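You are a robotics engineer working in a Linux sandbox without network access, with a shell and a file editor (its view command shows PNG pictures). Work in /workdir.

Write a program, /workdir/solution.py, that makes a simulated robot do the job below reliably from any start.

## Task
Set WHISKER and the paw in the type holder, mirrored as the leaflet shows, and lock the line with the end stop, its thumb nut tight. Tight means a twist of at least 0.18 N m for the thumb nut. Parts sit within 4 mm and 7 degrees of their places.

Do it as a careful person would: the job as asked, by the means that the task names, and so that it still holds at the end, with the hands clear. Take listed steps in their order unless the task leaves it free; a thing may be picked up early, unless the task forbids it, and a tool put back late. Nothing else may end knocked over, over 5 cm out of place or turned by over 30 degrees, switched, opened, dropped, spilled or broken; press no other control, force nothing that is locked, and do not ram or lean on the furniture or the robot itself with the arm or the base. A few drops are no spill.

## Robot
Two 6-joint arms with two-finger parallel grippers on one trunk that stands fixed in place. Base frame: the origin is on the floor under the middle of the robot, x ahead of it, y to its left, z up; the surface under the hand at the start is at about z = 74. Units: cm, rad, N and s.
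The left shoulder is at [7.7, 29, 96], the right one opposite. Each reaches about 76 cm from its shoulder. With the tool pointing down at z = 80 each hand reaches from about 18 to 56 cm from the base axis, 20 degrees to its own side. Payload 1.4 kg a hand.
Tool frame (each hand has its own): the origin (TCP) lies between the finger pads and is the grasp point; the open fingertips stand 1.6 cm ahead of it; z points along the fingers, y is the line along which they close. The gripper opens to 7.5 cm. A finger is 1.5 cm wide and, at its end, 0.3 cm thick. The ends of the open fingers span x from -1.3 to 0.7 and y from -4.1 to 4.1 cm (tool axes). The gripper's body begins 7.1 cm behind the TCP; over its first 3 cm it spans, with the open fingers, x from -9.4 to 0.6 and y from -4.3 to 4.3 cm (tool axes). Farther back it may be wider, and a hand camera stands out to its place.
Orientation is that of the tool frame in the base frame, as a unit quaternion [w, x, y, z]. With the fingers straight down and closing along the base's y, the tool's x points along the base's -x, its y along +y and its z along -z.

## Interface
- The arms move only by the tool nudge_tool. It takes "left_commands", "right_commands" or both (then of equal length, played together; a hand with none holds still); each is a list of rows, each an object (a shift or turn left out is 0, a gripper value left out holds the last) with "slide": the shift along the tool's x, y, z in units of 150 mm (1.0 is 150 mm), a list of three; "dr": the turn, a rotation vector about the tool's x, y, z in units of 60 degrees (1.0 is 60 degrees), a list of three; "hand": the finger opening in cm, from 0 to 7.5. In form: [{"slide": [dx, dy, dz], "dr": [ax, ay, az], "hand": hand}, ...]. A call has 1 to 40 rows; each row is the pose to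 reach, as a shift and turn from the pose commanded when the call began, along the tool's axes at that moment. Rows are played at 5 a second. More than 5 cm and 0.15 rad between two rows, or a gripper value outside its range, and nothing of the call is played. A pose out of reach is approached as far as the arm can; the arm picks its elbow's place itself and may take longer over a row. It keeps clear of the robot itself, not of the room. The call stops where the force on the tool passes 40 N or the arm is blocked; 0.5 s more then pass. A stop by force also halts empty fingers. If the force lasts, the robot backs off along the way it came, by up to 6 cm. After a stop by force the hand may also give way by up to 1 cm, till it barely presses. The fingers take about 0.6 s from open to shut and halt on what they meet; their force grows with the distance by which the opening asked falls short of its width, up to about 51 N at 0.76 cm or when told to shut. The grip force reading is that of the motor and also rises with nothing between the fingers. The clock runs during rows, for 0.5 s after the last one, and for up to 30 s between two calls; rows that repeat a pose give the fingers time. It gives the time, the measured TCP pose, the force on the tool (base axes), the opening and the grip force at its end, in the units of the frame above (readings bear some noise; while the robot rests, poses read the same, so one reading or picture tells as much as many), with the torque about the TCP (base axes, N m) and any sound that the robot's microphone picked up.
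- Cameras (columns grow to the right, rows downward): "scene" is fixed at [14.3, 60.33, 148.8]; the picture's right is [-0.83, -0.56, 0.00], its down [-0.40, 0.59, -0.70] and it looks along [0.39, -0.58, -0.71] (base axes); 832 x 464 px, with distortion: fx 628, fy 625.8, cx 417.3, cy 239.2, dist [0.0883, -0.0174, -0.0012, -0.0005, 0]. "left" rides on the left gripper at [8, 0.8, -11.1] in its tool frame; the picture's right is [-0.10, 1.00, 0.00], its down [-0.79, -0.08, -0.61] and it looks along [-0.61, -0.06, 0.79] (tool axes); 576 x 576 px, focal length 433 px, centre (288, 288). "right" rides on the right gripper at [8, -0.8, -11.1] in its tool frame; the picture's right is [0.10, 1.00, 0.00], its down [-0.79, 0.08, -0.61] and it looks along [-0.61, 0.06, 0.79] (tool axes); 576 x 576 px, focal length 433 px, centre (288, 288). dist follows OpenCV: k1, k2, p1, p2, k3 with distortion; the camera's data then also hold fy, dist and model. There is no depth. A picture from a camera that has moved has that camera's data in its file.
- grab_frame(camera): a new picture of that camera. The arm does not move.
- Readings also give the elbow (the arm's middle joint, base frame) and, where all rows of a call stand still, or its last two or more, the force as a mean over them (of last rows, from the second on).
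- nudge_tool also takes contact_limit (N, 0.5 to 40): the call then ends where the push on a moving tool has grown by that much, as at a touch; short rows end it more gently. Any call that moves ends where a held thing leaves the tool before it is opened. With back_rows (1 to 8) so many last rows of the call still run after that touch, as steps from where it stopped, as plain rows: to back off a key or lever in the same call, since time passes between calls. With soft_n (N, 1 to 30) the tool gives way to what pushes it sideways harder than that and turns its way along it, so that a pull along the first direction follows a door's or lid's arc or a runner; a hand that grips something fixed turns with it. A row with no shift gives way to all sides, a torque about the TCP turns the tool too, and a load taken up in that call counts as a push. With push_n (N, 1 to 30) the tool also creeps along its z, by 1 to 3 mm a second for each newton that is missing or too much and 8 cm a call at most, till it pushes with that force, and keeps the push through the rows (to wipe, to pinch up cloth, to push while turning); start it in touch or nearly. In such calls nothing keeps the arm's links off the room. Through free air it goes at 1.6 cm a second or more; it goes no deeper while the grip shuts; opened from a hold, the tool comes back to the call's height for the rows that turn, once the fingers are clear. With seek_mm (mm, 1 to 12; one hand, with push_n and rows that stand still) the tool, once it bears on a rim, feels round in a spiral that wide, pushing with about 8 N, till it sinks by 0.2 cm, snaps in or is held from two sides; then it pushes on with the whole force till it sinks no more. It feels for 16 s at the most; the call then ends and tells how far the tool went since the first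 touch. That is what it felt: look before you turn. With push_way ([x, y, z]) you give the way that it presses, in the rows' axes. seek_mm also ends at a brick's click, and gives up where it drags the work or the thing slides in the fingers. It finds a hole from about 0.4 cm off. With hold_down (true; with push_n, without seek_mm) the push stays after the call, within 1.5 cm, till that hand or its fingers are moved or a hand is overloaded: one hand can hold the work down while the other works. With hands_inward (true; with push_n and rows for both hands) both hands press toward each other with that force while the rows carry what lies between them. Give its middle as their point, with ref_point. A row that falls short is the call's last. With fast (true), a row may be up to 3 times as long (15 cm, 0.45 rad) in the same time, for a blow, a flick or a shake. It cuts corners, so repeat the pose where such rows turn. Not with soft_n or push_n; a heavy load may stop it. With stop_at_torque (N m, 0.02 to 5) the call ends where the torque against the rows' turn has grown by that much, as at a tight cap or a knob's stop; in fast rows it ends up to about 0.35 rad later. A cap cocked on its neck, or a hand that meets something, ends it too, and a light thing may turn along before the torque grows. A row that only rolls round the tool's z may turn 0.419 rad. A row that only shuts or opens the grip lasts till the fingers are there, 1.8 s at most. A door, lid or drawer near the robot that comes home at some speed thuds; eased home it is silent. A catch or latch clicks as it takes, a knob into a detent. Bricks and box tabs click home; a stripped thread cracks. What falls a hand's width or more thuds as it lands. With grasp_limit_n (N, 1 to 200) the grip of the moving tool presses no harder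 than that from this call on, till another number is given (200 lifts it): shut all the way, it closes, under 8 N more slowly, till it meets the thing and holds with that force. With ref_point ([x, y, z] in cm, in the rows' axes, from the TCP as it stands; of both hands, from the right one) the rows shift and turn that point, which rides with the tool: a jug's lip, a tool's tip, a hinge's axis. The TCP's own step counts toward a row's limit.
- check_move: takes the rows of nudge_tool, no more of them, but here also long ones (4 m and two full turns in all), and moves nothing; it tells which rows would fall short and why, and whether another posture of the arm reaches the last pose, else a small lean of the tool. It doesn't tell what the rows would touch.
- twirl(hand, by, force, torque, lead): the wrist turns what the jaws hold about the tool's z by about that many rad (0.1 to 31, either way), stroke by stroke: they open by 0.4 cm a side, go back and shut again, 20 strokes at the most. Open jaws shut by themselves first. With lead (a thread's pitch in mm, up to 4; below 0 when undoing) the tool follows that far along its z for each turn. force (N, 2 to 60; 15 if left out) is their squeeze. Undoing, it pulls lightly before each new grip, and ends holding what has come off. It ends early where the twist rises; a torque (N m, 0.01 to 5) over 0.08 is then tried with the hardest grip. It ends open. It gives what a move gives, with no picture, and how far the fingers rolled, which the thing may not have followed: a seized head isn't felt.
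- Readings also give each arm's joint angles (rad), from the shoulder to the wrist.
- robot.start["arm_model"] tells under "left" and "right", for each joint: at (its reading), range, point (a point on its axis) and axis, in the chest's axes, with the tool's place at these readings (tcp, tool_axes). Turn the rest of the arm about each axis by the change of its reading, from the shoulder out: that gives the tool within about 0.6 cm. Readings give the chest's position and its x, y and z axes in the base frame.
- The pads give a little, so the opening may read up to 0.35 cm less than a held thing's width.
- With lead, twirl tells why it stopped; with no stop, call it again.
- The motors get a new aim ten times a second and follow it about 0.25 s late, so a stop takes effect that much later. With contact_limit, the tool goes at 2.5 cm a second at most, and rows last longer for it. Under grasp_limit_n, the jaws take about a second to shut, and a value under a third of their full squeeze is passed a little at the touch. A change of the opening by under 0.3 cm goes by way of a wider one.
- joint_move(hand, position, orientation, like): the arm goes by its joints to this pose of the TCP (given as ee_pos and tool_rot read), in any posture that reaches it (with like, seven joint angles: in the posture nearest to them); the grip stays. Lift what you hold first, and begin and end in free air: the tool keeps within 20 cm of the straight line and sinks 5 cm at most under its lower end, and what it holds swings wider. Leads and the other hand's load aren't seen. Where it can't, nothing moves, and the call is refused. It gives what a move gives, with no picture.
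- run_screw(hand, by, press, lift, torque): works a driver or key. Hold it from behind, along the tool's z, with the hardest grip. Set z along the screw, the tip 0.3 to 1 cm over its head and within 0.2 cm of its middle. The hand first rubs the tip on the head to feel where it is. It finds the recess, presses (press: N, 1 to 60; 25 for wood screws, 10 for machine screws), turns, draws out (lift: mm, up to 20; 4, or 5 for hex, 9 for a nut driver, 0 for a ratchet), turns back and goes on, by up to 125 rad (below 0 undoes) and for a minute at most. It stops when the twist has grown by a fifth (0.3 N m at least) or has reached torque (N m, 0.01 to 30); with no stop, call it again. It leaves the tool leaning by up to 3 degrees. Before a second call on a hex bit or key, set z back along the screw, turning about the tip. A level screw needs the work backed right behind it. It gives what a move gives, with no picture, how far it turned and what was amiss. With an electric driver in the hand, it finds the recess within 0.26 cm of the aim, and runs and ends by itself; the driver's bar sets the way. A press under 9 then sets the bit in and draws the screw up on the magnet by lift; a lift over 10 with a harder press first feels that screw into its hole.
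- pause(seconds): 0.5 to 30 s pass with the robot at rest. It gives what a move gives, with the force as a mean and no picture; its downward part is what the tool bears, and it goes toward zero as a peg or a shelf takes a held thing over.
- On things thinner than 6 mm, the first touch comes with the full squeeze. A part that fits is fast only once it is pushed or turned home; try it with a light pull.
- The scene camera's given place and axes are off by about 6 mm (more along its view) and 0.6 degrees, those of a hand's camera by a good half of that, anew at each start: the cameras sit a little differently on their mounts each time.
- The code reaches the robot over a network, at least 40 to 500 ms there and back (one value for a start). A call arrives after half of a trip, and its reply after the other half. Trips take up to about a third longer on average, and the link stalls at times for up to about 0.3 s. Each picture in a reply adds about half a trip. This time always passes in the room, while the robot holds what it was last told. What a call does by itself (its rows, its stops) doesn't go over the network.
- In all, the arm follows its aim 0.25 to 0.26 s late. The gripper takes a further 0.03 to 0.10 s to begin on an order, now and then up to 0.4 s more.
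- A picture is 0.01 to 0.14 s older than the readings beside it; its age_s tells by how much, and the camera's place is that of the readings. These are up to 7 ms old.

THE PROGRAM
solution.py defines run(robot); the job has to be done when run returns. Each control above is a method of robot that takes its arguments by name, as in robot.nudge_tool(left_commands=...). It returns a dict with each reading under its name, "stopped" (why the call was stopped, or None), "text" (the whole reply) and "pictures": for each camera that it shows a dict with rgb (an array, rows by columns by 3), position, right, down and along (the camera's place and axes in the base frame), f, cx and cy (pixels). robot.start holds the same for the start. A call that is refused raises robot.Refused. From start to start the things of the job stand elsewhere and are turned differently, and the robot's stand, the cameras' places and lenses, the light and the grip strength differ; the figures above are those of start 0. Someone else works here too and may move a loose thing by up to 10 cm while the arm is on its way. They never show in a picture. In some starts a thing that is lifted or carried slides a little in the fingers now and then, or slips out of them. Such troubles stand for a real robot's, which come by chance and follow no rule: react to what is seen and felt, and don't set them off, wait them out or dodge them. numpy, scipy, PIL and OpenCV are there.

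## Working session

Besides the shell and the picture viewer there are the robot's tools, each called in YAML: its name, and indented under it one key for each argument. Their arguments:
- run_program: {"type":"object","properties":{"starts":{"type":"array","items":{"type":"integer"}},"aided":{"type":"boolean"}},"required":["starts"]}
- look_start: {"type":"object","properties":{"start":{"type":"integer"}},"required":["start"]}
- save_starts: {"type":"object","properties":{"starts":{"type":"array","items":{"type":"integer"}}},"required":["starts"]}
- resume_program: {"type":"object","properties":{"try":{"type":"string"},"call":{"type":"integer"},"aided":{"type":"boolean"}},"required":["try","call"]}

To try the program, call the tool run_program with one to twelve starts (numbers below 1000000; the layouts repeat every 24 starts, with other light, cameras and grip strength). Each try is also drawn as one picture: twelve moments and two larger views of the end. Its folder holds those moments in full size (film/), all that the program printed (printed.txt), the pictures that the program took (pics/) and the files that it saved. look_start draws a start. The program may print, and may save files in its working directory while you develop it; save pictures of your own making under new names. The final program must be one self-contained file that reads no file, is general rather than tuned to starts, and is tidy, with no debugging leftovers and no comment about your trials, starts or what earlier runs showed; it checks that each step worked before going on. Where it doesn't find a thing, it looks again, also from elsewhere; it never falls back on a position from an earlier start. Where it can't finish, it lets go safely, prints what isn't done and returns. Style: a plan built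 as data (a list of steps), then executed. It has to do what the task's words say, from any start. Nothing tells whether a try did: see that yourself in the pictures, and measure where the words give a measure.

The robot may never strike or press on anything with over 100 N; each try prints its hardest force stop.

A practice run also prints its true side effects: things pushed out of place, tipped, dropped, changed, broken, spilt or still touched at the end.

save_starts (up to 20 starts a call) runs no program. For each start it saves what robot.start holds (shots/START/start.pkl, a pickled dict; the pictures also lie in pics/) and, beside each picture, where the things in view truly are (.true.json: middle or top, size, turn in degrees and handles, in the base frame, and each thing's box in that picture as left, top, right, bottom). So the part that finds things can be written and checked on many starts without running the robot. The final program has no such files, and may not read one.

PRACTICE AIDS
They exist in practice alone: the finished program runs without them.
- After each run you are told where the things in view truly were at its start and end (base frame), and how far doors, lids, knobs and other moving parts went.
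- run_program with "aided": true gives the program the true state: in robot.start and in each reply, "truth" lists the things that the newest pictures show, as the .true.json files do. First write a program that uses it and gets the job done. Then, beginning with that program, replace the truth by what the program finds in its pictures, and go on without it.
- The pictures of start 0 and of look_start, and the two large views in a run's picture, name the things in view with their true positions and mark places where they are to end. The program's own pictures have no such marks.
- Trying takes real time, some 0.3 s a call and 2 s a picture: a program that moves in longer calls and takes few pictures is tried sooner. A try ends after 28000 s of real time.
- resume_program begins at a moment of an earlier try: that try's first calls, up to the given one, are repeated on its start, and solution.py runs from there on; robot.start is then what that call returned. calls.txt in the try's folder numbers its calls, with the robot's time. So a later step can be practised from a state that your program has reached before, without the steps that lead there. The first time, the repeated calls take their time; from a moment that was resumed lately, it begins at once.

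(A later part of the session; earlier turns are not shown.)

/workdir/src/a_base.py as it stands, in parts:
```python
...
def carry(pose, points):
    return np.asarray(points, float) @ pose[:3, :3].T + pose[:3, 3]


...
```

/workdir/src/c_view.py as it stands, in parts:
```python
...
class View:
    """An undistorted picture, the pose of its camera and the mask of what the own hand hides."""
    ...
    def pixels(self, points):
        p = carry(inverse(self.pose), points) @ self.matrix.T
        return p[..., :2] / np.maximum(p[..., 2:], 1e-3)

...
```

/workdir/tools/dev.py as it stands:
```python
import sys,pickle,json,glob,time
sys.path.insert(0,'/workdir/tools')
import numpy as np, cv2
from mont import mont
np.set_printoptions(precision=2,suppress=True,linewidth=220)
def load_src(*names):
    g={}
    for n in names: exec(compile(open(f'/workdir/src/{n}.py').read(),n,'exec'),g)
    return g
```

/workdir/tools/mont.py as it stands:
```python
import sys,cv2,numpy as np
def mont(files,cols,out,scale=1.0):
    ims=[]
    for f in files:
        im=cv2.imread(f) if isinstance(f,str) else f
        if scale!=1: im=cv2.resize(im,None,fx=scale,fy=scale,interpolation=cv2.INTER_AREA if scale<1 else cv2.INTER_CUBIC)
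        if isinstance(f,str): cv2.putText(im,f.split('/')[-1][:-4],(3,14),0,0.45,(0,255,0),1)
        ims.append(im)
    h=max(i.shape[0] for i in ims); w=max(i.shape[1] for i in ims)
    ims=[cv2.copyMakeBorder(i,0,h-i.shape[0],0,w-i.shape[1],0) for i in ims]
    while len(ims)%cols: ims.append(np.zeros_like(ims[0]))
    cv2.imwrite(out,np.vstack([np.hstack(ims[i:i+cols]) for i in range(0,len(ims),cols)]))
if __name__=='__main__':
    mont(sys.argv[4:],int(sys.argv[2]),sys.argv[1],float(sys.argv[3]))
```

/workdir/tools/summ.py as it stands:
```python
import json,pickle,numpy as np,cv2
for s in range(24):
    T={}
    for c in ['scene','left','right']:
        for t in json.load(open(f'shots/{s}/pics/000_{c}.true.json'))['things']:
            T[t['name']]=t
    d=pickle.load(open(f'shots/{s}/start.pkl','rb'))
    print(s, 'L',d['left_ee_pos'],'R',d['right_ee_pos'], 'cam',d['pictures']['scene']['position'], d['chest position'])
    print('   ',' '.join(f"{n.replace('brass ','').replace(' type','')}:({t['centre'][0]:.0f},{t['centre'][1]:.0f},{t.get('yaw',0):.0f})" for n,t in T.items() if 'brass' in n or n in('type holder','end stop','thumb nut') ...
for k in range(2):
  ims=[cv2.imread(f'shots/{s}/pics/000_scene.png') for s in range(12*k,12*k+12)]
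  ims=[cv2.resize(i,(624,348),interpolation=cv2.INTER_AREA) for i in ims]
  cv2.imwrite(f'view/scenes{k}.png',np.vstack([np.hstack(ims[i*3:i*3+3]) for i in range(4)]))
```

```bash
cd /workdir && python3 tools/summ.py; cat tools/pfit.py; cat tools/calib0.py; cat solution.py
```

```text
0 L [30.79, 12.33, 95.8] R [34.2, -19.39, 95.77] cam [ 14.3   60.33 148.8 ] [-0.02, -0.0, 96.01]
    type holder:(52,11,-118) w:(38,18,130) h:(58,-6,-51) i:(42,2,142) s:(55,-2,-60) k:(44,32,6) e:(34,-6,-112) r:(40,25,-81) paw:(45,-4,-176) end stop:(34,0,-111) thumb nut:(50,-9,34) [74.0, 78.0] [19.4, 6.8, 4.0]
1 L [32.87, 22.16, 95.6] R [26.23, -7.42, 98.32] cam [ 24.66  69.93 155.26] [0.02, 0.02, 95.99]
    type holder:(53,16,-91) w:(49,3,-19) h:(37,-8,-163) i:(34,36,-55) s:(50,-1,117) k:(48,30,-16) e:(62,9,-170) r:(36,18,-171) paw:(32,13,-61) end stop:(65,15,39) thumb nut:(32,-0,-146) [74.0, 78.0] [19.4, 6.8, 4.0]
2 L [27.76, 44.32, 95.5] R [34.82, -18.51, 95.81] cam [ 10.1   16.13 171.17] [-0.01, -0.01, 96.01]
    type holder:(54,-10,-85) w:(47,20,-87) h:(37,-14,-49) i:(36,10,-90) s:(33,-13,63) k:(27,6,42) e:(40,22,37) r:(58,22,176) paw:(38,3,113) end stop:(30,25,-92) thumb nut:(36,-6,128) [74.0, 78.0] [19.4, 6.8, 4.0]
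3 L [30.26, 13.5, 100.86] R [26.23, -46.09, 100.43] cam [ 13.51 -36.41 174.86] [-0.02, -0.0, 96.0]
    type holder:(43,3,-136) w:(36,18,-100) h:(32,22,-84) i:(54,2,-155) s:(51,-13,-14) k:(48,21,51) e:(30,-4,-119) r:(36,-18,11) paw:(27,1,78) end stop:(44,-20,-47) thumb nut:(37,-11,30) [74.0, 78.0] [19.4, 6.8, 4.0]
4 L [34.25, 19.58, 95.75] R [28.04, -43.37, 98.04] cam [-13.91 -45.13 162.41] [-0.0, 0.01, 95.99]
    type holder:(40,15,-111) w:(28,36,47) h:(52,14,179) i:(29,28,22) k:(53,32,89) e:(45,-2,121) r:(44,30,138) paw:(31,6,-109) end stop:(52,19,-122) thumb nut:(39,-2,-64) [74.0, 78.0] [19.4, 6.8, 4.0]
5 L [29.25, 31.88, 95.71] R [27.01, -2.18, 95.81] cam [ 11.36  86.42 132.19] [0.0, 0.0, 96.01]
    type holder:(46,32,178) w:(41,16,-35) h:(45,3,-6) i:(41,48,-80) s:(44,22,141) k:(32,12,107) e:(62,6,11) r:(32,34,-84) paw:(63,23,-117) end stop:(36,41,22) thumb nut:(59,11,120) [74.0, 78.0] [19.4, 6.8, 4.0]
6 L [28.6, 27.1, 101.18] R [26.32, -5.4, 95.8] cam [ 39.81  82.83 137.75] [0.0, 0.0, 96.01]
    type holder:(58,20,-84) w:(51,27,-107) h:(59,1,129) i:(42,20,3) s:(42,7,-46) k:(44,26,-16) e:(54,36,-94) r:(46,21,-149) paw:(65,4,65) end stop:(62,35,176) thumb nut:(47,16,40) [74.0, 78.0] [19.4, 6.8, 4.0]
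7 L [30.76, 30.17, 95.68] R [26.89, -3.55, 95.8] cam [  4.36 -47.69 187.24] [0.01, 0.0, 96.0]
    type holder:(56,24,1) w:(41,33,-166) h:(58,15,-68) i:(66,6,-89) s:(49,6,178) k:(39,45,-111) e:(54,16,-91) r:(32,42,-168) paw:(37,-10,67) end stop:(48,13,-43) thumb nut:(58,31,157) [74.0, 78.0] [19.4, 6.8, 4.0]
8 L [29.05, 56.08, 95.82] R [26.47, -7.78, 101.56] cam [ 24.98  21.61 177.17] [-0.0, 0.02, 96.01]
    type holder:(54,8,97) w:(45,11,-151) h:(64,-6,103) i:(52,30,140) s:(37,12,71) k:(32,8,-114) e:(59,25,101) r:(39,16,92) paw:(45,1,-74) end stop:(40,35,-32) thumb nut:(65,6,-90) [74.0, 78.0] [19.4, 6.8, 4.0]
9 L [32.61, 22.63, 98.41] R [29.17, -40.91, 95.4] cam [ 39.15  73.25 139.89] [-0.0, 0.0, 95.99]
    type holder:(66,22,62) w:(51,16,-4) h:(51,28,101) i:(42,14,97) s:(49,3,-150) k:(46,36,-23) e:(50,21,149) r:(45,27,-85) paw:(64,1,-148) end stop:(50,-5,77) thumb nut:(55,1,73) [74.0, 78.0] [19.4, 6.8, 4.0]
10 L [27.78, 28.18, 102.75] R [30.07, -39.19, 95.38] cam [  0.71  -8.27 173.86] [-0.02, 0.0, 96.0]
    type holder:(48,16,101) w:(38,-4,11) h:(31,20,146) i:(42,34,77) s:(29,-5,110) k:(40,10,-43) e:(58,4,137) r:(60,10,-95) paw:(37,31,38) end stop:(50,-3,65) thumb nut:(58,17,-86) [74.0, 78.0] [19.4, 6.8, 4.0]
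11 L [32.56, 22.45, 95.71] R [28.05, -42.85, 97.95] cam [ -5.32  63.12 125.07] [-0.01, 0.0, 96.0]
    type holder:(50,9,119) w:(41,-3,91) h:(48,-8,-174) i:(45,-4,48) s:(36,-2,-6) e:(34,-6,73) r:(28,21,81) paw:(35,9,-95) end stop:(36,17,-99) thumb nut:(30,31,-51) [74.0, 78.0] [19.4, 6.8, 4.0]
12 L [28.99, 17.08, 101.82] R [26.83, -5.38, 95.76] cam [ 11.33  74.16 132.07] [0.01, 0.02, 96.01]
    type holder:(50,-1,82) w:(41,28,-110) h:(48,27,-128) i:(30,-8,113) s:(59,-1,-170) k:(40,10,52) e:(41,6,75) r:(46,34,-29) paw:(36,13,-174) end stop:(49,16,-118) thumb nut:(28,-2,-154) [74.0, 78.0] [19.4, 6.8, 4.0]
13 L [28.24, 27.92, 98.74] R [26.79, -4.61, 95.72] cam [ 40.41 -39.86 157.84] [-0.01, -0.0, 96.01]
    type holder:(52,15,-22) w:(40,25,126) h:(34,27,-40) i:(32,22,23) s:(48,3,-59) k:(60,36,-56) e:(34,-4,-50) r:(62,40,112) paw:(33,4,-92) end stop:(40,2,-13) thumb nut:(46,33,-133) [74.0, 78.0] [19.4, 6.8, 4.0]
14 L [24.13, 48.44, 99.86] R [30.83, -12.13, 95.73] cam [ 48.76 -51.75 140.57] [0.0, -0.0, 96.0]
    type holder:(61,18,-93) w:(47,13,-69) h:(64,2,110) i:(46,-6,175) s:(46,-12,-73) k:(43,16,-19) e:(42,3,64) r:(53,33,147) paw:(68,16,-38) end stop:(52,13,86) thumb nut:(50,4,-175) [74.0, 78.0] [19.4, 6.8, 4.0]
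15 L [28.0, 44.1, 98.15] R [29.73, -15.12, 98.83] cam [ 20.83  57.45 163.29] [0.02, 0.01, 96.0]
    type holder:(60,-13,-82) w:(63,11,74) h:(38,-12,119) i:(45,15,-13) s:(52,-22,-175) k:(49,4,105) e:(54,20,77) r:(70,18,-124) paw:(38,-3,65) end stop:(41,5,-2) thumb nut:(56,3,153) [74.0, 78.0] [19.4, 6.8, 4.0]
16 L [26.36, 58.24, 95.75] R [32.21, -8.29, 95.84] cam [ 15.74  28.92 171.44] [0.0, -0.02, 95.98]
    type holder:(41,28,43) w:(50,41,125) h:(47,-6,20) i:(44,17,-157) s:(27,12,166) k:(28,18,17) e:(48,-2,81) r:(56,39,-27) paw:(53,13,121) end stop:(32,6,0) thumb nut:(28,-2,-32) [74.0, 78.0] [19.4, 6.8, 4.0]
17 L [30.78, 53.98, 95.99] R [31.05, -11.67, 95.84] cam [ 31.03  20.27 172.81] [0.01, 0.01, 96.0]
    type holder:(45,3,168) w:(45,27,89) h:(46,17,88) i:(39,25,168) s:(60,-1,-14) k:(36,40,-73) e:(57,12,32) r:(40,15,-7) paw:(61,4,-64) end stop:(62,20,-175) thumb nut:(51,-9,-33) [74.0, 78.0] [19.4, 6.8, 4.0]
18 L [27.24, 28.92, 95.67] R [30.49, -38.1, 95.6] cam [ 32.37 -62.54 152.58] [0.01, 0.01, 95.99]
    type holder:(60,16,69) w:(50,10,-14) h:(49,24,22) i:(42,26,76) s:(56,31,-5) k:(65,33,-163) e:(50,16,-169) r:(73,25,128) paw:(55,0,-84) end stop:(48,30,104) thumb nut:(49,40,72) [74.0, 78.0] [19.4, 6.8, 4.0]
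19 L [34.86, 18.37, 95.77] R [31.9, -8.85, 95.83] cam [ 12.89  71.12 140.13] [0.01, -0.0, 95.98]
    type holder:(48,3,91) w:(60,15,131) h:(41,-4,-145) i:(38,21,3) s:(28,8,-9) k:(34,10,-64) e:(32,-12,119) r:(39,6,-53) paw:(26,0,127) end stop:(43,23,-133) thumb nut:(34,26,-15) [74.0, 78.0] [19.4, 6.8, 4.0]
20 L [23.99, 48.95, 100.89] R [28.22, -43.46, 98.05] cam [ 24.06 -53.92 167.86] [0.0, -0.01, 96.01]
    type holder:(46,7,-176) w:(45,41,-38) h:(39,24,177) i:(58,15,-49) s:(44,21,-39) k:(40,15,-60) e:(49,-10,-120) r:(56,24,-14) paw:(60,2,-5) end stop:(47,29,-140) thumb nut:(59,-5,-11) [74.0, 78.0] [19.4, 6.8, 4.0]
21 L [34.58, 19.1, 95.74] R [26.02, -7.32, 97.87] cam [ 17.4    2.95 176.14] [-0.02, 0.01, 96.02]
    type holder:(38,6,86) w:(34,26,-138) h:(28,30,163) i:(47,-0,-28) s:(48,10,89) k:(28,1,82) e:(51,-4,-80) r:(42,20,-58) paw:(29,18,66) end stop:(54,17,2) thumb nut:(42,-16,135) [74.0, 78.0] [19.4, 6.8, 4.0]
22 L [36.79, 23.4, 95.69] R [27.03, -44.75, 95.44] cam [ 33.05 -14.05 176.3 ] [0.0, -0.01, 95.99]
    type holder:(57,3,-88) w:(44,20,130) h:(54,-16,-43) i:(49,-10,108) s:(65,1,-127) k:(59,19,-164) e:(46,14,-2) r:(47,0,-126) paw:(45,-4,-43) end stop:(70,6,-59) thumb nut:(50,24,142) [74.0, 78.0] [19.4, 6.8, 4.0]
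23 L [29.26, 26.64, 95.68] R [26.96, -0.69, 95.84] cam [ 29.12  79.91 134.04] [-0.01, 0.01, 96.01]
    type holder:(49,4,102) w:(38,16,54) h:(64,11,80) i:(47,21,149) s:(35,27,5) k:(54,28,-86) e:(40,11,-160) r:(51,22,78) paw:(60,15,-13) end stop:(35,7,-84) thumb nut:(46,26,-42) [74.0, 78.0] [19.4, 6.8, 4.0]
from hfit import *
import kin2
D=pickle.load(open('/tmp/hfit2.pkl','rb'))
def grav(q):
    a=[q[1]-np.pi/2,q[1]+q[2]-1.811,q[1]+q[2]+q[3]-np.pi/2]; c=np.cos(a)
    t3=0.12*c[2]; t2=t3+0.55*c[1]; t1=t2+0.8*c[0]
    return np.array([0,t1,t2,t3,0,0])
acc={}; keep=[]
for k in(3,10,19):
    h='left'
    S=[d for d in D if d[0]==k and d[1]['cam']==h]
    Xs=[inverse(tool_pose(s['r'],h))@View.given_pose(s['pic']) for _,s,_,_ in S]; X0=from_vector(np.mean([to_vector(x) for x in Xs],0))
    Q=lambda s:kin2.ik(View.given_pose(s['pic'])@inverse(X0),h)
    qs=[Q(s) for _,s,_,_ in S]
    obs=[inverse(View.given_pose(s['pic']))@p for _,s,p,_ in S]; Ht=S[0][3]
    sig=np.r_[[0.6]*3,[0.02]*3,[0.03]*6,[0.02]*3]
    def cam(x,q):
        g=grav(q); g[1:4]*=x[12:15]; return kin2.fk(q+x[6:12]+g,h)@from_vector(x[:6])@X0
    f=lambda x:np.r_[np.concatenate([to_vector(inverse(Ht)@cam(x,q)@o)/np.r_[[0.1]*3,[0.006]*3] for q,o in zip(qs,obs)]),x/sig]
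    x=least_squares(f,np.zeros(15),x_scale=sig,loss='soft_l1').x
    for s in pickle.load(open(f'runs/006_start{k}/data.pkl','rb'))['shots']:
        if s['cam']!=h: continue
        v=mkview(s); v.pose=cam(x,Q(s))
        for t in s['truth']:
            n=t['name']
            if not(n.endswith(' type') or n in('end stop','thumb nut')): continue
            a,b,c=t['size']
            sh=Shape([box((-a/2,a/2),(-b/2,b/2),(0,c))]) if n!='thumb nut' else Shape([np.vstack([ring(1.34,0),ring(1.34,1.6)])])
            T=flat(*t['centre'][:2],t['yaw']*DEG); dist=np.linalg.norm(T[:3,3]-v.pose[:3,3])
            if dist>27: continue
            ft=v.fit(sh,T,[0.3,0.3,0.2,0.006,0.006,0.01],reach=12)
            if ft.shown<0.95 or ft.support<0.6: continue
            g=np.arange(-1.4,1.4,0.01)+0.005; gx=g if n!='end stop' else np.arange(-2.8,2.8,0.01)+0.005
            rgb,ok=v.plan(ft.pose@shift(z=c),gx,-g); acc.setdefault(n,[]).append(rgb/np.percentile(rgb,95)*230); keep.append((k,s,n,v.pose,ft.pose))
pickle.dump(keep,open('/tmp/pfit.pkl','wb'))
ims=[]
for n in sorted(acc):
    im=np.clip(np.median(acc[n],0),0,255).astype(np.uint8)[:,:,::-1].copy()
    for i in range(40,im.shape[1],50): im[:6,i]=(0,255,0)
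    for i in range(40,280,50): im[i,:6]=(0,255,0)
    cv2.putText(im,str(len(acc[n])),(10,25),0,0.5,(0,255,0)); ims.append(im)
cv2.imwrite('view/a.png',np.vstack([np.hstack(ims[:6]),np.hstack(ims[6:]+[ims[0]*0])]))
from hfit import *
import kin2
D=pickle.load(open('/tmp/hfit2.pkl','rb'))
def grav(q):
    a=[q[1]-np.pi/2,q[1]+q[2]-1.811,q[1]+q[2]+q[3]-np.pi/2]; c=np.cos(a)
    t3=0.12*c[2]; t2=t3+0.55*c[1]; t1=t2+0.8*c[0]
    return np.array([0,t1,t2,t3,0,0])
for k in(3,10,19):
  for h in('left','right'):
    S=[d for d in D if d[0]==k and d[1]['cam']==h]
    if len(S)<8: continue
    qs=[kin2.ik(tool_pose(s['r'],h),h) for _,s,_,_ in S]
    X0=inverse(tool_pose(S[0][1]['r'],h))@View.given_pose(S[0][1]['pic'])
    Xs=[inverse(tool_pose(s['r'],h))@View.given_pose(s['pic']) for _,s,_,_ in S]; X0=from_vector(np.mean([to_vector(x) for x in Xs],0))
    Ts=[View.given_pose(s['pic'])@inverse(X0) for _,s,_,_ in S]; qs=[kin2.ik(T,h) for T in Ts]
    obs=[inverse(View.given_pose(s['pic']))@p for _,s,p,_ in S]; Ht=S[0][3]
    for name,mask in [('tool',[1]*6+[0]*9),('tool+joints',[1]*12+[0]*3),('tool+joints+sag',[1]*15),('joints+sag',[0.15]*6+[1]*9)]:
        sig=np.r_[[0.6]*3,[0.06]*3,[0.03]*6,[0.03]*3]*np.array(mask)+1e-6
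        def f(x):
            r=[]
            for q,o in zip(qs,obs):
                g=grav(q); g[1:4]*=x[12:15]
                C=kin2.fk(q+x[6:12]+g,h)@from_vector(x[:6])@X0
                e=to_vector(inverse(Ht@flat(*x[15:18],z=0))@C@o); r+=list(e/np.r_[[0.1]*3,[0.006]*3])
            return np.r_[r,x[:15]/sig,x[15:18]/[0.05,0.05,0.008]]
        o=least_squares(f,np.zeros(18),x_scale=np.r_[sig,.1,.1,.01],loss='soft_l1'); e=o.fun[:-18].reshape(-1,6)*np.r_[[1]*3,[0.006/DEG]*3]
        print(k,h,name.ljust(16),'rms',np.sqrt((e**2).mean(0)),o.x[:3],o.x[3:6]/DEG,o.x[6:12]/DEG,o.x[12:15]/DEG)
import numpy as np, time, pickle
from scipy.spatial.transform import Rotation as Rot
def rv(v): return Rot.from_rotvec(v).as_matrix()
def logr(R): return Rot.from_matrix(R).as_rotvec()
def quat(q): return Rot.from_quat([q[1],q[2],q[3],q[0]]).as_matrix()
def T_(R,p):
    T=np.eye(4); T[:3,:3]=R; T[:3,3]=p; return T
def inv(T): return T_(T[:3,:3].T,-T[:3,:3].T@T[:3,3])
DOWN=np.diag([-1.,1,-1])
def Rx(a): return rv([a,0,0])
def Ry(a): return rv([0,a,0])
def Rz(a): return rv([0,0,a])
def pose(r,h): return T_(quat(r[h+'_tool_rot']),r[h+'_ee_pos'])
J6=[0,1,3,4,5,6]
def joints(r,h): return np.array(r[h+'_joint angles'])[J6]
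LO=np.array([-2.58,-1.535,0.035,-1.535,0.035,-2.059]); HI=np.array([3.01,2.059,3.054,1.535,3.106,2.059])
BASE=np.array([6,30,96.]); D0,L1,L2,C2,L3=2.0,26.4,25.225,-1.811,7.4; TOOL=np.array([4.4,0,16.63])
MIR=np.diag([1,-1,1,1.])
def fk(q,h):
    a=[q[1]-np.pi/2,q[1]+q[2]+C2,q[1]+q[2]+q[3]-np.pi/2]; L=np.array([L1,L2,L3])
    W=BASE+Rz(-q[0])@[D0+L@np.cos(a),0,-L@np.sin(a)]
    R=Rz(-q[0])@Ry(a[2]-np.pi/2)@Rx(q[4]-np.pi/2)@Rz(q[5])@DOWN
    T=T_(R,W+R@TOOL)
    return T if h=='left' else MIR@T@MIR
def ik(T,h):
    if h!='left': T=MIR@T@MIR
    W=T[:3,3]-T[:3,:3]@TOOL-BASE
    q0=-np.arctan2(W[1],W[0])
    p,r,y=Rot.from_matrix(Rz(q0)@T[:3,:3]@DOWN).as_euler('YXZ')
    u=np.hypot(W[0],W[1])-D0+L3*np.sin(p); v=-W[2]-L3*np.cos(p)
    c=(u*u+v*v-L1*L1-L2*L2)/(2*L1*L2)
    if abs(c)>1: return None
    b=np.arccos(c); a0=np.arctan2(v,u)-np.arctan2(L2*np.sin(b),L1+L2*np.cos(b))
    q1=a0+np.pi/2; q2=a0+b-C2-q1
    return np.array([q0,q1,q2,p+np.pi-q1-q2,r+np.pi/2,y])
def ok(q,m=0.05): return q is not None and (q>LO+m).all() and (q<HI-m).all() and q[2]>0.45
def row_of(A,B,hand=None):
    D=inv(A)@B
    row={'slide':list(D[:3,3]/15),'dr':list(logr(D[:3,:3])/np.radians(60))}
    if hand is not None: row['hand']=hand
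    return row
def camT(p): 
    u,_,v=np.linalg.svd(np.c_[p['right'],p['down'],p['along']]); return T_(u@v,p['position'])
class Rig:
    def __init__(s,robot):
        s.robot=robot; s.r=robot.start; s.cmd={}; s.q={}; s.log=[]; s.shots=[]
    def jm(s,h,B):
        x,y,z,w=Rot.from_matrix(B[:3,:3]).as_quat()
        s.r=s.robot.joint_move(hand=h,position=list(B[:3,3]),orientation=[w,x,y,z])
        s.cmd[h]=B; s.q[h]=ik(B,h); s.rec(h,'jm')
    def rec(s,h,tag):
        s.log.append(dict(tag=tag,h=h,qc=s.q[h].copy(),cmd=s.cmd[h],r={k:v for k,v in s.r.items() if k not in('pictures',)}))
    def play(s,h,qs,hand=None,tag='',**kw):
        Ts=[fk(q,h) for q in qs]
        s.r=s.robot.nudge_tool(**{h+'_commands':[row_of(s.cmd[h],T,hand) for T in Ts]},**kw)
        s.cmd[h]=Ts[-1]; s.q[h]=np.array(qs[-1]); s.rec(h,tag)
        if s.r['stopped'] or 'out of reach' in s.r['text']: print('!!',s.r['stopped'],[x for x in s.r['text'].split('\n') if not x.startswith(('left_','right_','chest'))])
    def go(s,h,B,hand=None,hold=0,step=3.,**kw):
        q=ik(B,h); q0=s.q[h]
        n=int(max(1,np.ceil(np.abs(q-q0).max()/0.07),np.ceil(np.linalg.norm(B[:3,3]-s.cmd[h][:3,3])/step)))
        qs=[q0+(q-q0)*k/n for k in list(range(1,n+1))+[n]*hold]
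        for i in range(0,len(qs),40): s.play(h,qs[i:i+40],hand,**kw)
    def shot(s,cam,tag=''):
        g=s.robot.grab_frame(camera=cam)
        s.shots.append(dict(tag=tag,cam=cam,pic=g['pictures'][cam],truth=g.get('truth'),r={k:v for k,v in s.r.items() if k not in('pictures','truth')},qc=dict(s.q)))
        return g['pictures'][cam]
    def save(s): pickle.dump(dict(log=s.log,shots=s.shots),open('data.pkl','wb'))

def run(robot):
    g=Rig(robot); rng=np.random.default_rng(1)
    T={t['name']:t for t in robot.start['truth']}
    PARK={'left':T_(Rz(0.5)@DOWN,[30,48,98]),'right':T_(Rz(-0.5)@DOWN,[30,-48,98])}
    g.jm('right',PARK['right']); g.jm('left',PARK['left'])
    # side view of the left fingers from the right hand
    g.go('left',T_(Rz(0.0)@DOWN,[42,14,92]),hand=0)
    for R,p in [(Rz(np.pi/2)@Ry(-0.9)@DOWN,[42,6,88]),(Rz(np.pi/2)@Ry(-0.9)@DOWN,[42,9,88])]:
        B=T_(R,p); print(ik(B,'right'))
        g.go('right',B); g.shot('right','side')
    g.go('left',T_(Rz(0.0)@DOWN,[42,14,92]),hand=0); g.shot('left','shut')
    g.go('right',T_(R,[42,0,92]))
    g.go('right',PARK['right'])
    # dither trials
    h='left'
    band=np.array([8,29,20,17,14,13])*1e-3
    for trial in range(24):
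        B=T_(Rz(rng.uniform(-1.2,0.8))@DOWN,[rng.uniform(34,48),rng.uniform(12,32),rng.uniform(82,84)])
        g.go(h,B,tag='far'); q=ik(B,h)
        mode=trial%4
        amp=[np.linspace(2.0,0.4,8),np.linspace(1.5,0.7,12),np.linspace(2.5,0.8,16),np.repeat(np.linspace(1.3,0.4,6),2)][mode]
        sg=np.array([(-1)**(k//2 if mode==3 else k) for k in range(len(amp))])
        for it in range(4):
            qs=[q+band*np.array([1,1,-1,1,1,1])*a*s_ for a,s_ in zip(amp,sg)]+[q]
            g.play(h,qs,tag=f'dither {trial} {mode} {it}')
            g.log[-1]['goal']=ik(B,h)
            q=q+(ik(B,h)-joints(g.r,h))
    # push the holder
    H=T['type holder']; hy=np.radians(H['yaw']); hc=np.array(H['centre'])
    n=Rz(hy)@[0,-1,0]
    p=hc+n*6; p[2]=84; g.go(h,T_(DOWN,p)); p[2]=76.6; g.go(h,T_(DOWN,p)); print(g.r['left_ee_pos'])
    for k in range(10):
        p=p-n*1.0; g.go(h,T_(DOWN,p),tag='push'); print(g.r['left_ee_pos'],g.r['left_wrist_force'],[t['centre']+[t['yaw']] for t in g.r['truth'] if t['name']=='type holder'])
    p=p+n; p[2]=86; g.go(h,T_(DOWN,p)); g.shot(h)
    g.save()
```

View /workdir/start0/pics/000_scene.png

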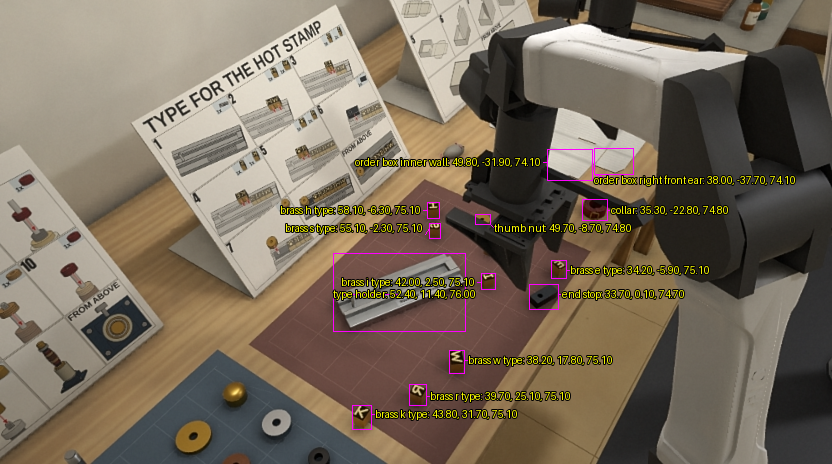

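View /workdir/view/scenes0.png

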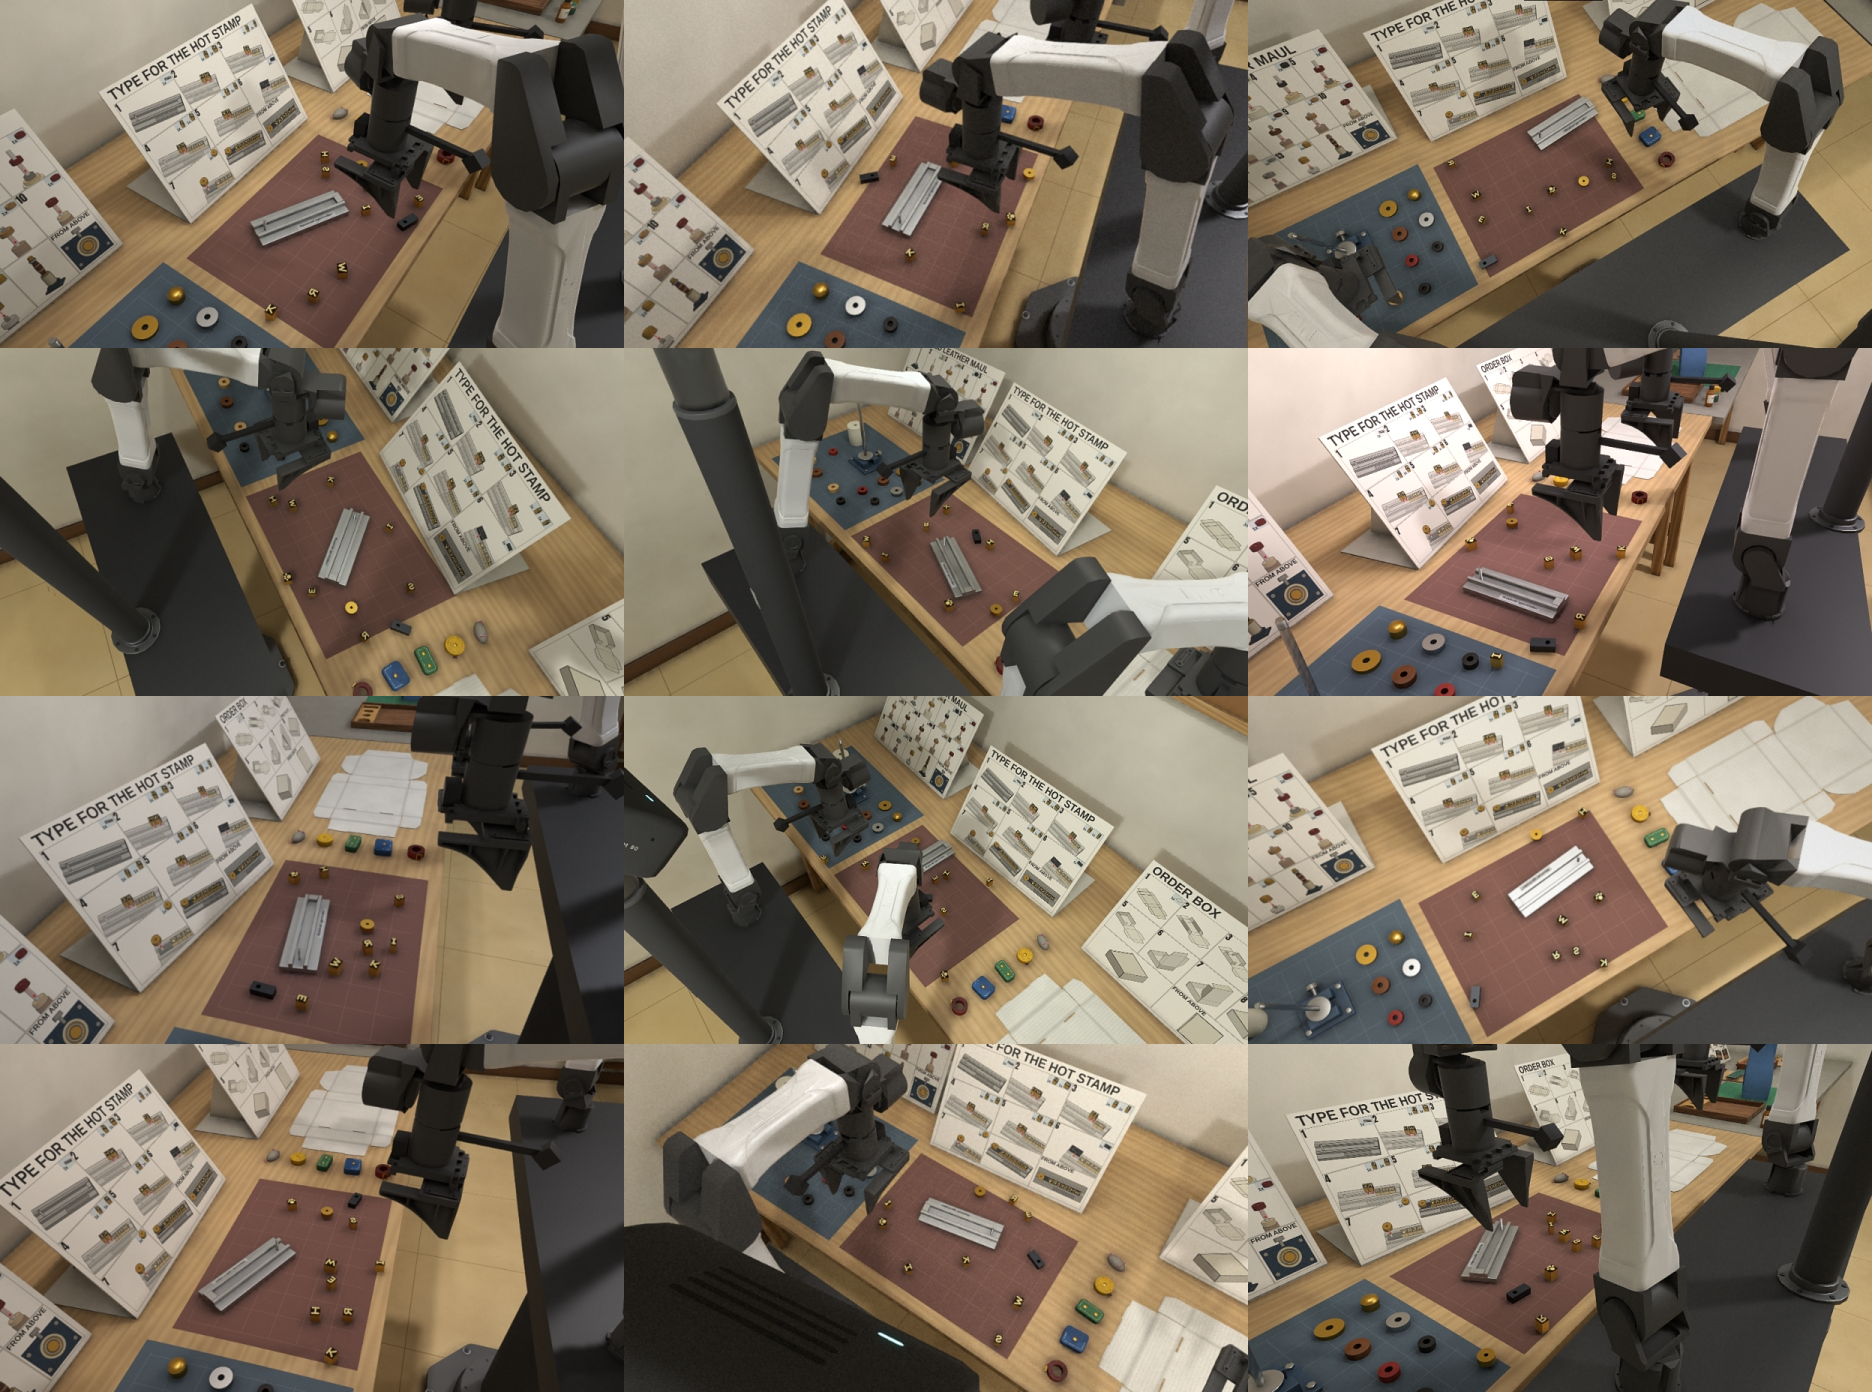

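```bash
cd /workdir && python3 - <<'E'
import json,numpy as np
for s in (2,16):
    T={}
    for c in ['scene','left','right']:
        j=json.load(open(f'shots/{s}/pics/000_{c}.true.json'))
        for t in j['things']: T[t['name']]=t
    print(s,j.keys())
    for n,t in T.items(): print('  ',n,t.get('centre'),t.get('size'),t.get('yaw'),t.get('foot_top_z'))
E
ls runs/006_start3 runs/006_start3/pics | head -80
```

```text
2 dict_keys(['time_s', 'things'])
   type holder [53.7, -9.7, 76.0] [19.4, 6.8, 4.0] -85.0 [74.0, 78.0]
   brass w type [46.6, 20.0, 75.1] [2.2, 1.8, 2.3] -87.0 [74.0, 76.3]
   brass h type [37.2, -14.1, 75.1] [1.7, 1.8, 2.3] -49.0 [74.0, 76.3]
   brass i type [36.5, 10.4, 75.1] [1.1, 1.8, 2.3] -90.0 [74.0, 76.3]
   brass s type [33.2, -12.9, 75.1] [1.4, 1.8, 2.3] 63.0 [74.0, 76.3]
   brass k type [27.2, 5.8, 75.1] [1.6, 1.8, 2.3] 42.0 [74.0, 76.3]
   brass e type [40.1, 21.7, 75.1] [1.3, 1.8, 2.3] 37.0 [74.0, 76.3]
   brass r type [57.7, 21.8, 75.1] [1.5, 1.8, 2.3] 176.0 [74.0, 76.3]
   brass paw type [38.1, 2.8, 75.1] [2.0, 1.8, 2.3] 113.0 [74.0, 76.3]
   end stop [30.2, 25.1, 74.7] [4.2, 1.8, 1.4] -92.0 [74.0, 75.4]
   thumb nut [36.1, -5.6, 74.8] [2.7, 2.7, 1.6] 128.0 [74.0, 75.6]
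   black leather ring [32.3, 40.5, 74.6] [2.6, 2.6, 1.2] -90.0 [74.0, 75.2]
   beige leather ring [33.8, 47.0, 74.6] [3.2, 3.2, 1.2] -90.0 [74.0, 75.2]
   purse [38.1, -27.8, 74.9] [5.0, 4.2, 1.9] -86.0 [74.0, 75.9]
   collar [30.3, -27.8, 74.8] [4.2, 4.0, 1.7] 110.0 [74.0, 75.7]
   red leather ring [39.8, 40.5, 74.6] [2.9, 2.9, 1.2] -90.0 [74.0, 75.2]
16 dict_keys(['time_s', 'things'])
   type holder [41.4, 28.4, 76.0] [19.4, 6.8, 4.0] 43.0 [74.0, 78.0]
   brass w type [50.1, 41.2, 75.1] [2.2, 1.8, 2.3] 125.0 [74.0, 76.3]
   brass h type [46.6, -6.0, 75.1] [1.7, 1.8, 2.3] 20.0 [74.0, 76.3]
   brass i type [44.0, 16.7, 75.1] [1.1, 1.8, 2.3] -157.0 [74.0, 76.3]
   brass s type [27.4, 12.5, 75.1] [1.4, 1.8, 2.3] 166.0 [74.0, 76.3]
   brass k type [28.4, 17.7, 75.1] [1.6, 1.8, 2.3] 17.0 [74.0, 76.3]
   brass e type [48.1, -2.4, 75.1] [1.3, 1.8, 2.3] 81.0 [74.0, 76.3]
   brass r type [56.4, 39.4, 75.1] [1.5, 1.8, 2.3] -27.0 [74.0, 76.3]
   brass paw type [52.9, 12.6, 75.1] [2.0, 1.8, 2.3] 121.0 [74.0, 76.3]
   end stop [32.3, 5.5, 74.7] [4.2, 1.8, 1.4] 0.0 [74.0, 75.4]
   thumb nut [28.1, -2.2, 74.8] [2.7, 2.7, 1.6] -32.0 [74.0, 75.6]
   collar [30.3, -12.8, 74.8] [4.2, 4.0, 1.7] 110.0 [74.0, 75.7]
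   black leather ring [32.3, 55.5, 74.6] [2.6, 2.6, 1.2] -90.0 [74.0, 75.2]
   purse [38.1, -12.8, 74.9] [5.0, 4.2, 1.9] -86.0 [74.0, 75.9]
   beige leather ring [33.8, 62.0, 74.6] [3.2, 3.2, 1.2] -90.0 [74.0, 75.2]
   key case [45.4, -12.8, 74.9] [5.6, 3.0, 1.8] -95.0 [74.0, 75.8]
runs/006_start3:
calls.txt
data.pkl
film
film.png
pics
printed.txt
solution.py

runs/006_start3/pics:
000_left.json
000_left.png
000_right.json
000_right.png
000_scene.json
000_scene.png
005_left.json
005_left.png
008_left.json
008_left.png
010_left.json
010_left.png
013_left.json
013_left.png
016_left.json
016_left.png
019_left.json
019_left.png
022_left.json
022_left.png
025_left.json
025_left.png
028_left.json
028_left.png
031_left.json
031_left.png
033_left.json
033_left.png
036_left.json
036_left.png
039_left.json
039_left.png
043_left.json
043_left.png
047_left.json
047_left.png
051_left.json
051_left.png
055_left.json
055_left.png
059_left.json
059_left.png
062_left.json
062_left.png
066_right.json
066_right.png
069_right.json
069_right.png
072_right.json
072_right.png
076_right.json
076_right.png
078_right.json
078_right.png
081_right.json
081_right.png
```

```bash
cd /workdir && python3 - <<'E'
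import sys; sys.path.insert(0,'tools')
from dev import *
ims=[]
for k in (3,10,19):
    S=pickle.load(open(f'runs/006_start{k}/data.pkl','rb'))['shots']
    print(k,[(s['tag'],s['cam'][0]) for s in S])
    for tag in sorted({s['tag'] for s in S}):
        X=[s for s in S if s['tag']==tag]
        ims.append(X[len(X)//2]['pic']['rgb'][:,:,::-1].copy())
mont(ims[:12],len(ims)//3,'view/a.png',0.8)
E
```

```text
3 [('holder', 'l'), ('holder', 'l'), ('holder', 'l'), ('holder', 'l'), ('holder', 'l'), ('holder', 'l'), ('holder', 'l'), ('holder', 'l'), ('holder', 'l'), ('holder', 'l'), ('holder', 'l'), ('holder', 'l'), ('brass w type', 'l'), ('brass h type', 'l'), ('brass i type', 'l'), ('brass k type', 'l'), ('brass e type', 'l'), ('brass paw type', 'l'), ('thumb nut', 'l'), ('holder', 'r'), ('holder', 'r'), ('holder', 'r'), ('holder', 'r'), ('holder', 'r'), ('holder', 'r')]
10 [('holder', 'l'), ('holder', 'l'), ('holder', 'l'), ('holder', 'l'), ('holder', 'l'), ('holder', 'l'), ('holder', 'l'), ('holder', 'l'), ('holder', 'l'), ('holder', 'l'), ('holder', 'l'), ('holder', 'l'), ('brass w type', 'l'), ('brass h type', 'l'), ('brass i type', 'l'), ('brass s type', 'l'), ('brass k type', 'l'), ('brass paw type', 'l'), ('end stop', 'l'), ('thumb nut', 'l'), ('holder', 'r'), ('holder', 'r'), ('holder', 'r'), ('holder', 'r'), ('holder', 'r')]
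19 [('holder', 'l'), ('holder', 'l'), ('holder', 'l'), ('holder', 'l'), ('holder', 'l'), ('holder', 'l'), ('holder', 'l'), ('holder', 'l'), ('holder', 'l'), ('holder', 'l'), ('holder', 'l'), ('holder', 'l'), ('brass w type', 'l'), ('brass h type', 'l'), ('brass i type', 'l'), ('brass s type', 'l'), ('brass k type', 'l'), ('brass e type', 'l'), ('brass r type', 'l'), ('brass paw type', 'l'), ('end stop', 'l'), ('thumb nut', 'l'), ('holder', 'r'), ('holder', 'r'), ('holder', 'r'), ('holder', 'r'), ('holder', 'r'), ('holder', 'r')]
```

View /workdir/view/a.png

```text
read_image /workdir/view/a.png failed: ret.returncode=1, ret.stderr=b'convert: the picture is 4149x922 pixels; each side may be at most 4096\n'
```

```bash
cd /workdir && python3 - <<'E'
import sys; sys.path.insert(0,'tools')
from dev import *
ims=[]
for k,ii in ((3,(0,12,18)),(10,(5,18,19)),(19,(14,20,21))):
    S=pickle.load(open(f'runs/006_start{k}/data.pkl','rb'))['shots']
    for i in ii: ims.append(S[i]['pic']['rgb'][:,:,::-1].copy())
mont(ims,3,'view/a.png',0.9)
E
```

```text
(no output)
```

View /workdir/view/a.png

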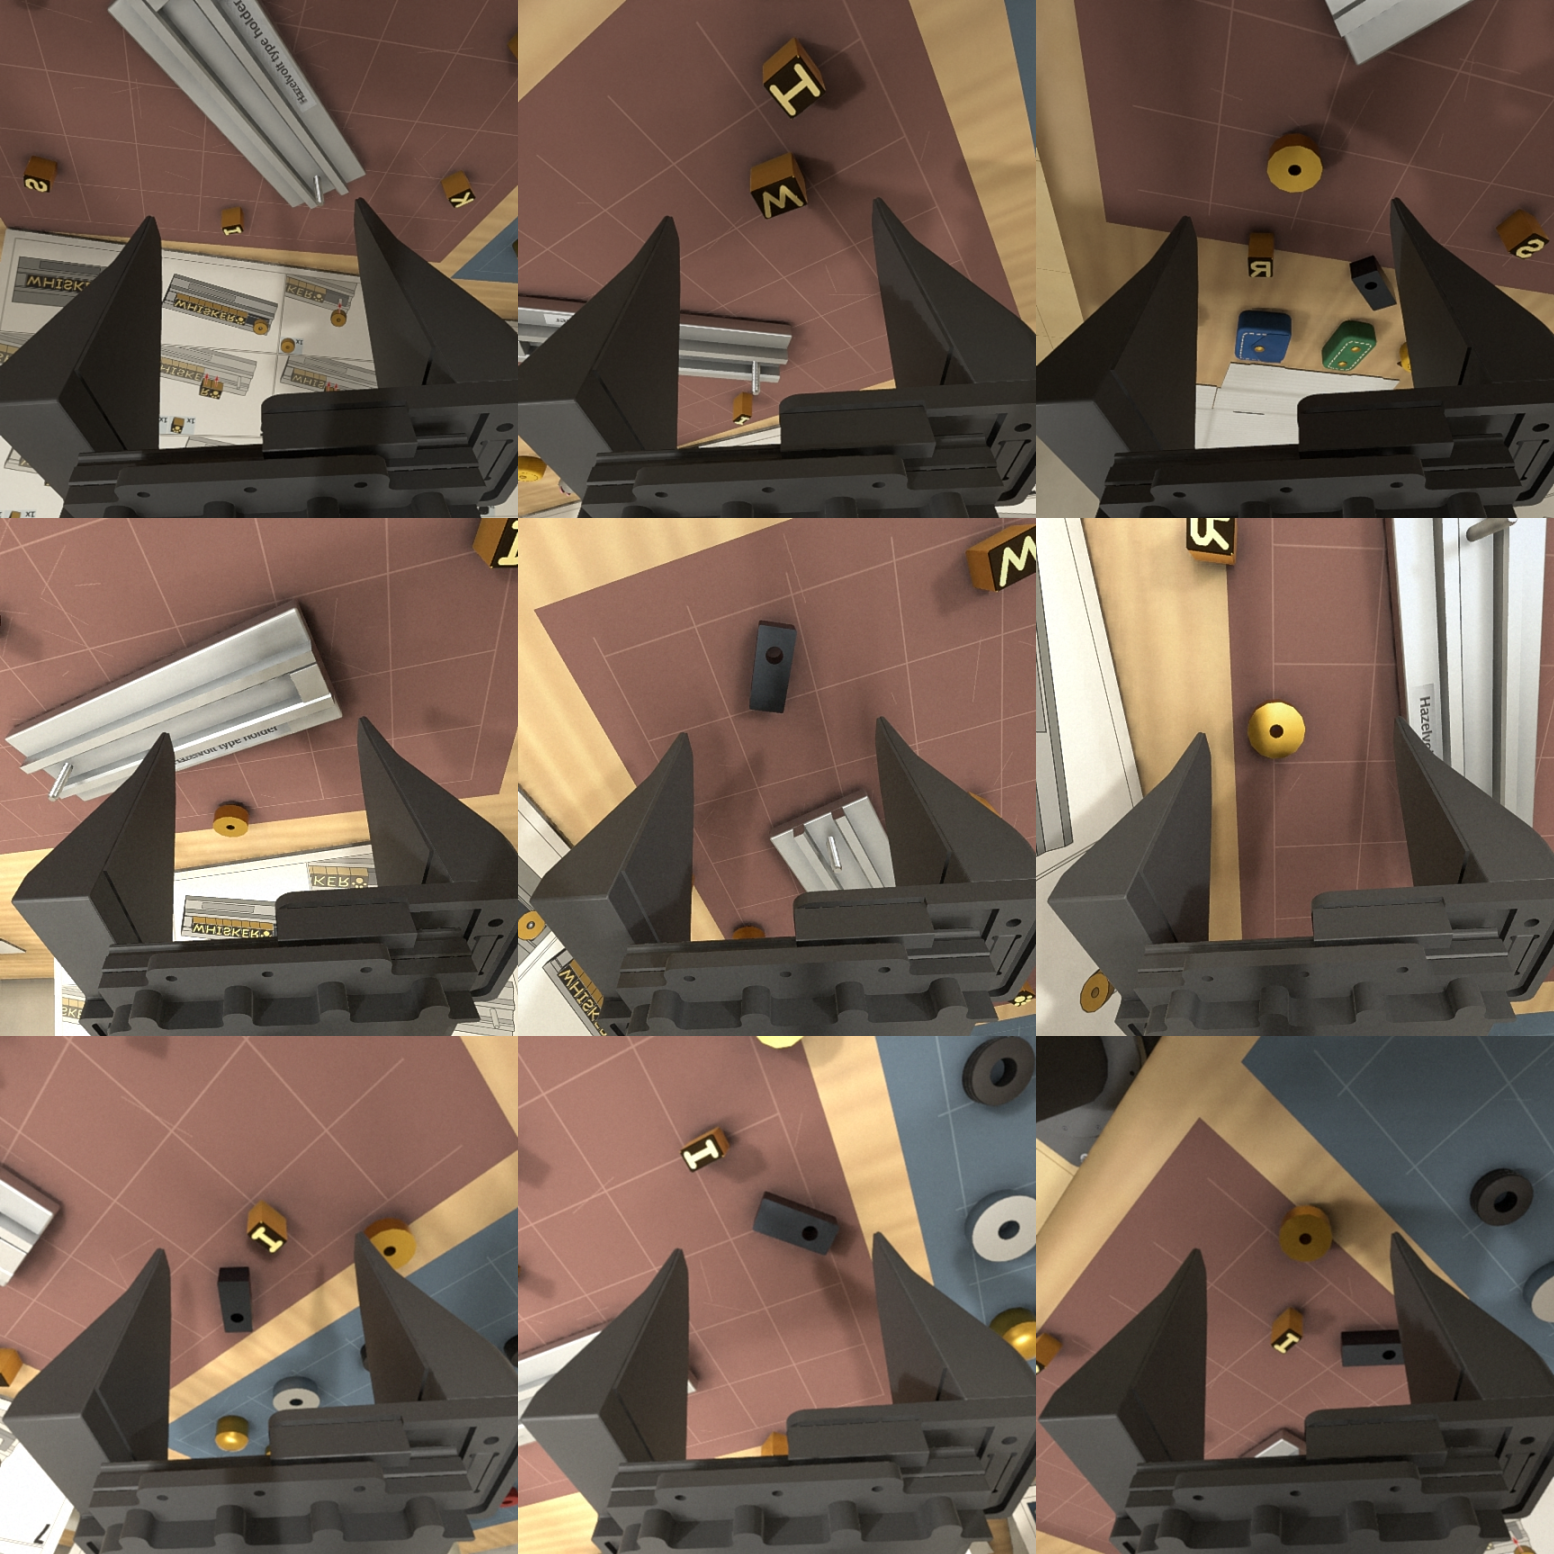

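```bash
cd /workdir && python3 - <<'E'
import sys; sys.path.insert(0,'tools')
from hfit import *
K=pickle.load(open('/tmp/pfit.pkl','rb'))
ims=[]
for name in ['w','h','i','s','k','e','r','paw']:
    X=[(np.linalg.norm(c[:3,3]-p[:3,3]),s,c,p) for k,s,n,c,p in K if n==f'brass {name} type']
    X.sort(key=lambda x:x[0])
    for d,s,c,p in X[:3]:
        v=View(s['pic'],c); u=v.pixels(carry(p,[[0,0,1.5]]))[0]; r=int(433/d*2)
        im=cv2.getRectSubPix(s['pic']['rgb'],(2*r,2*r),(float(u[0]),float(u[1])))[:,:,::-1]
        im=cv2.resize(im,(260,260),interpolation=cv2.INTER_CUBIC); cv2.putText(im,'%.0f'%d,(3,14),0,0.5,(0,255,0)); ims.append(im)
mont(ims,6,'view/a.png')
E
```

```text
(no output)
```

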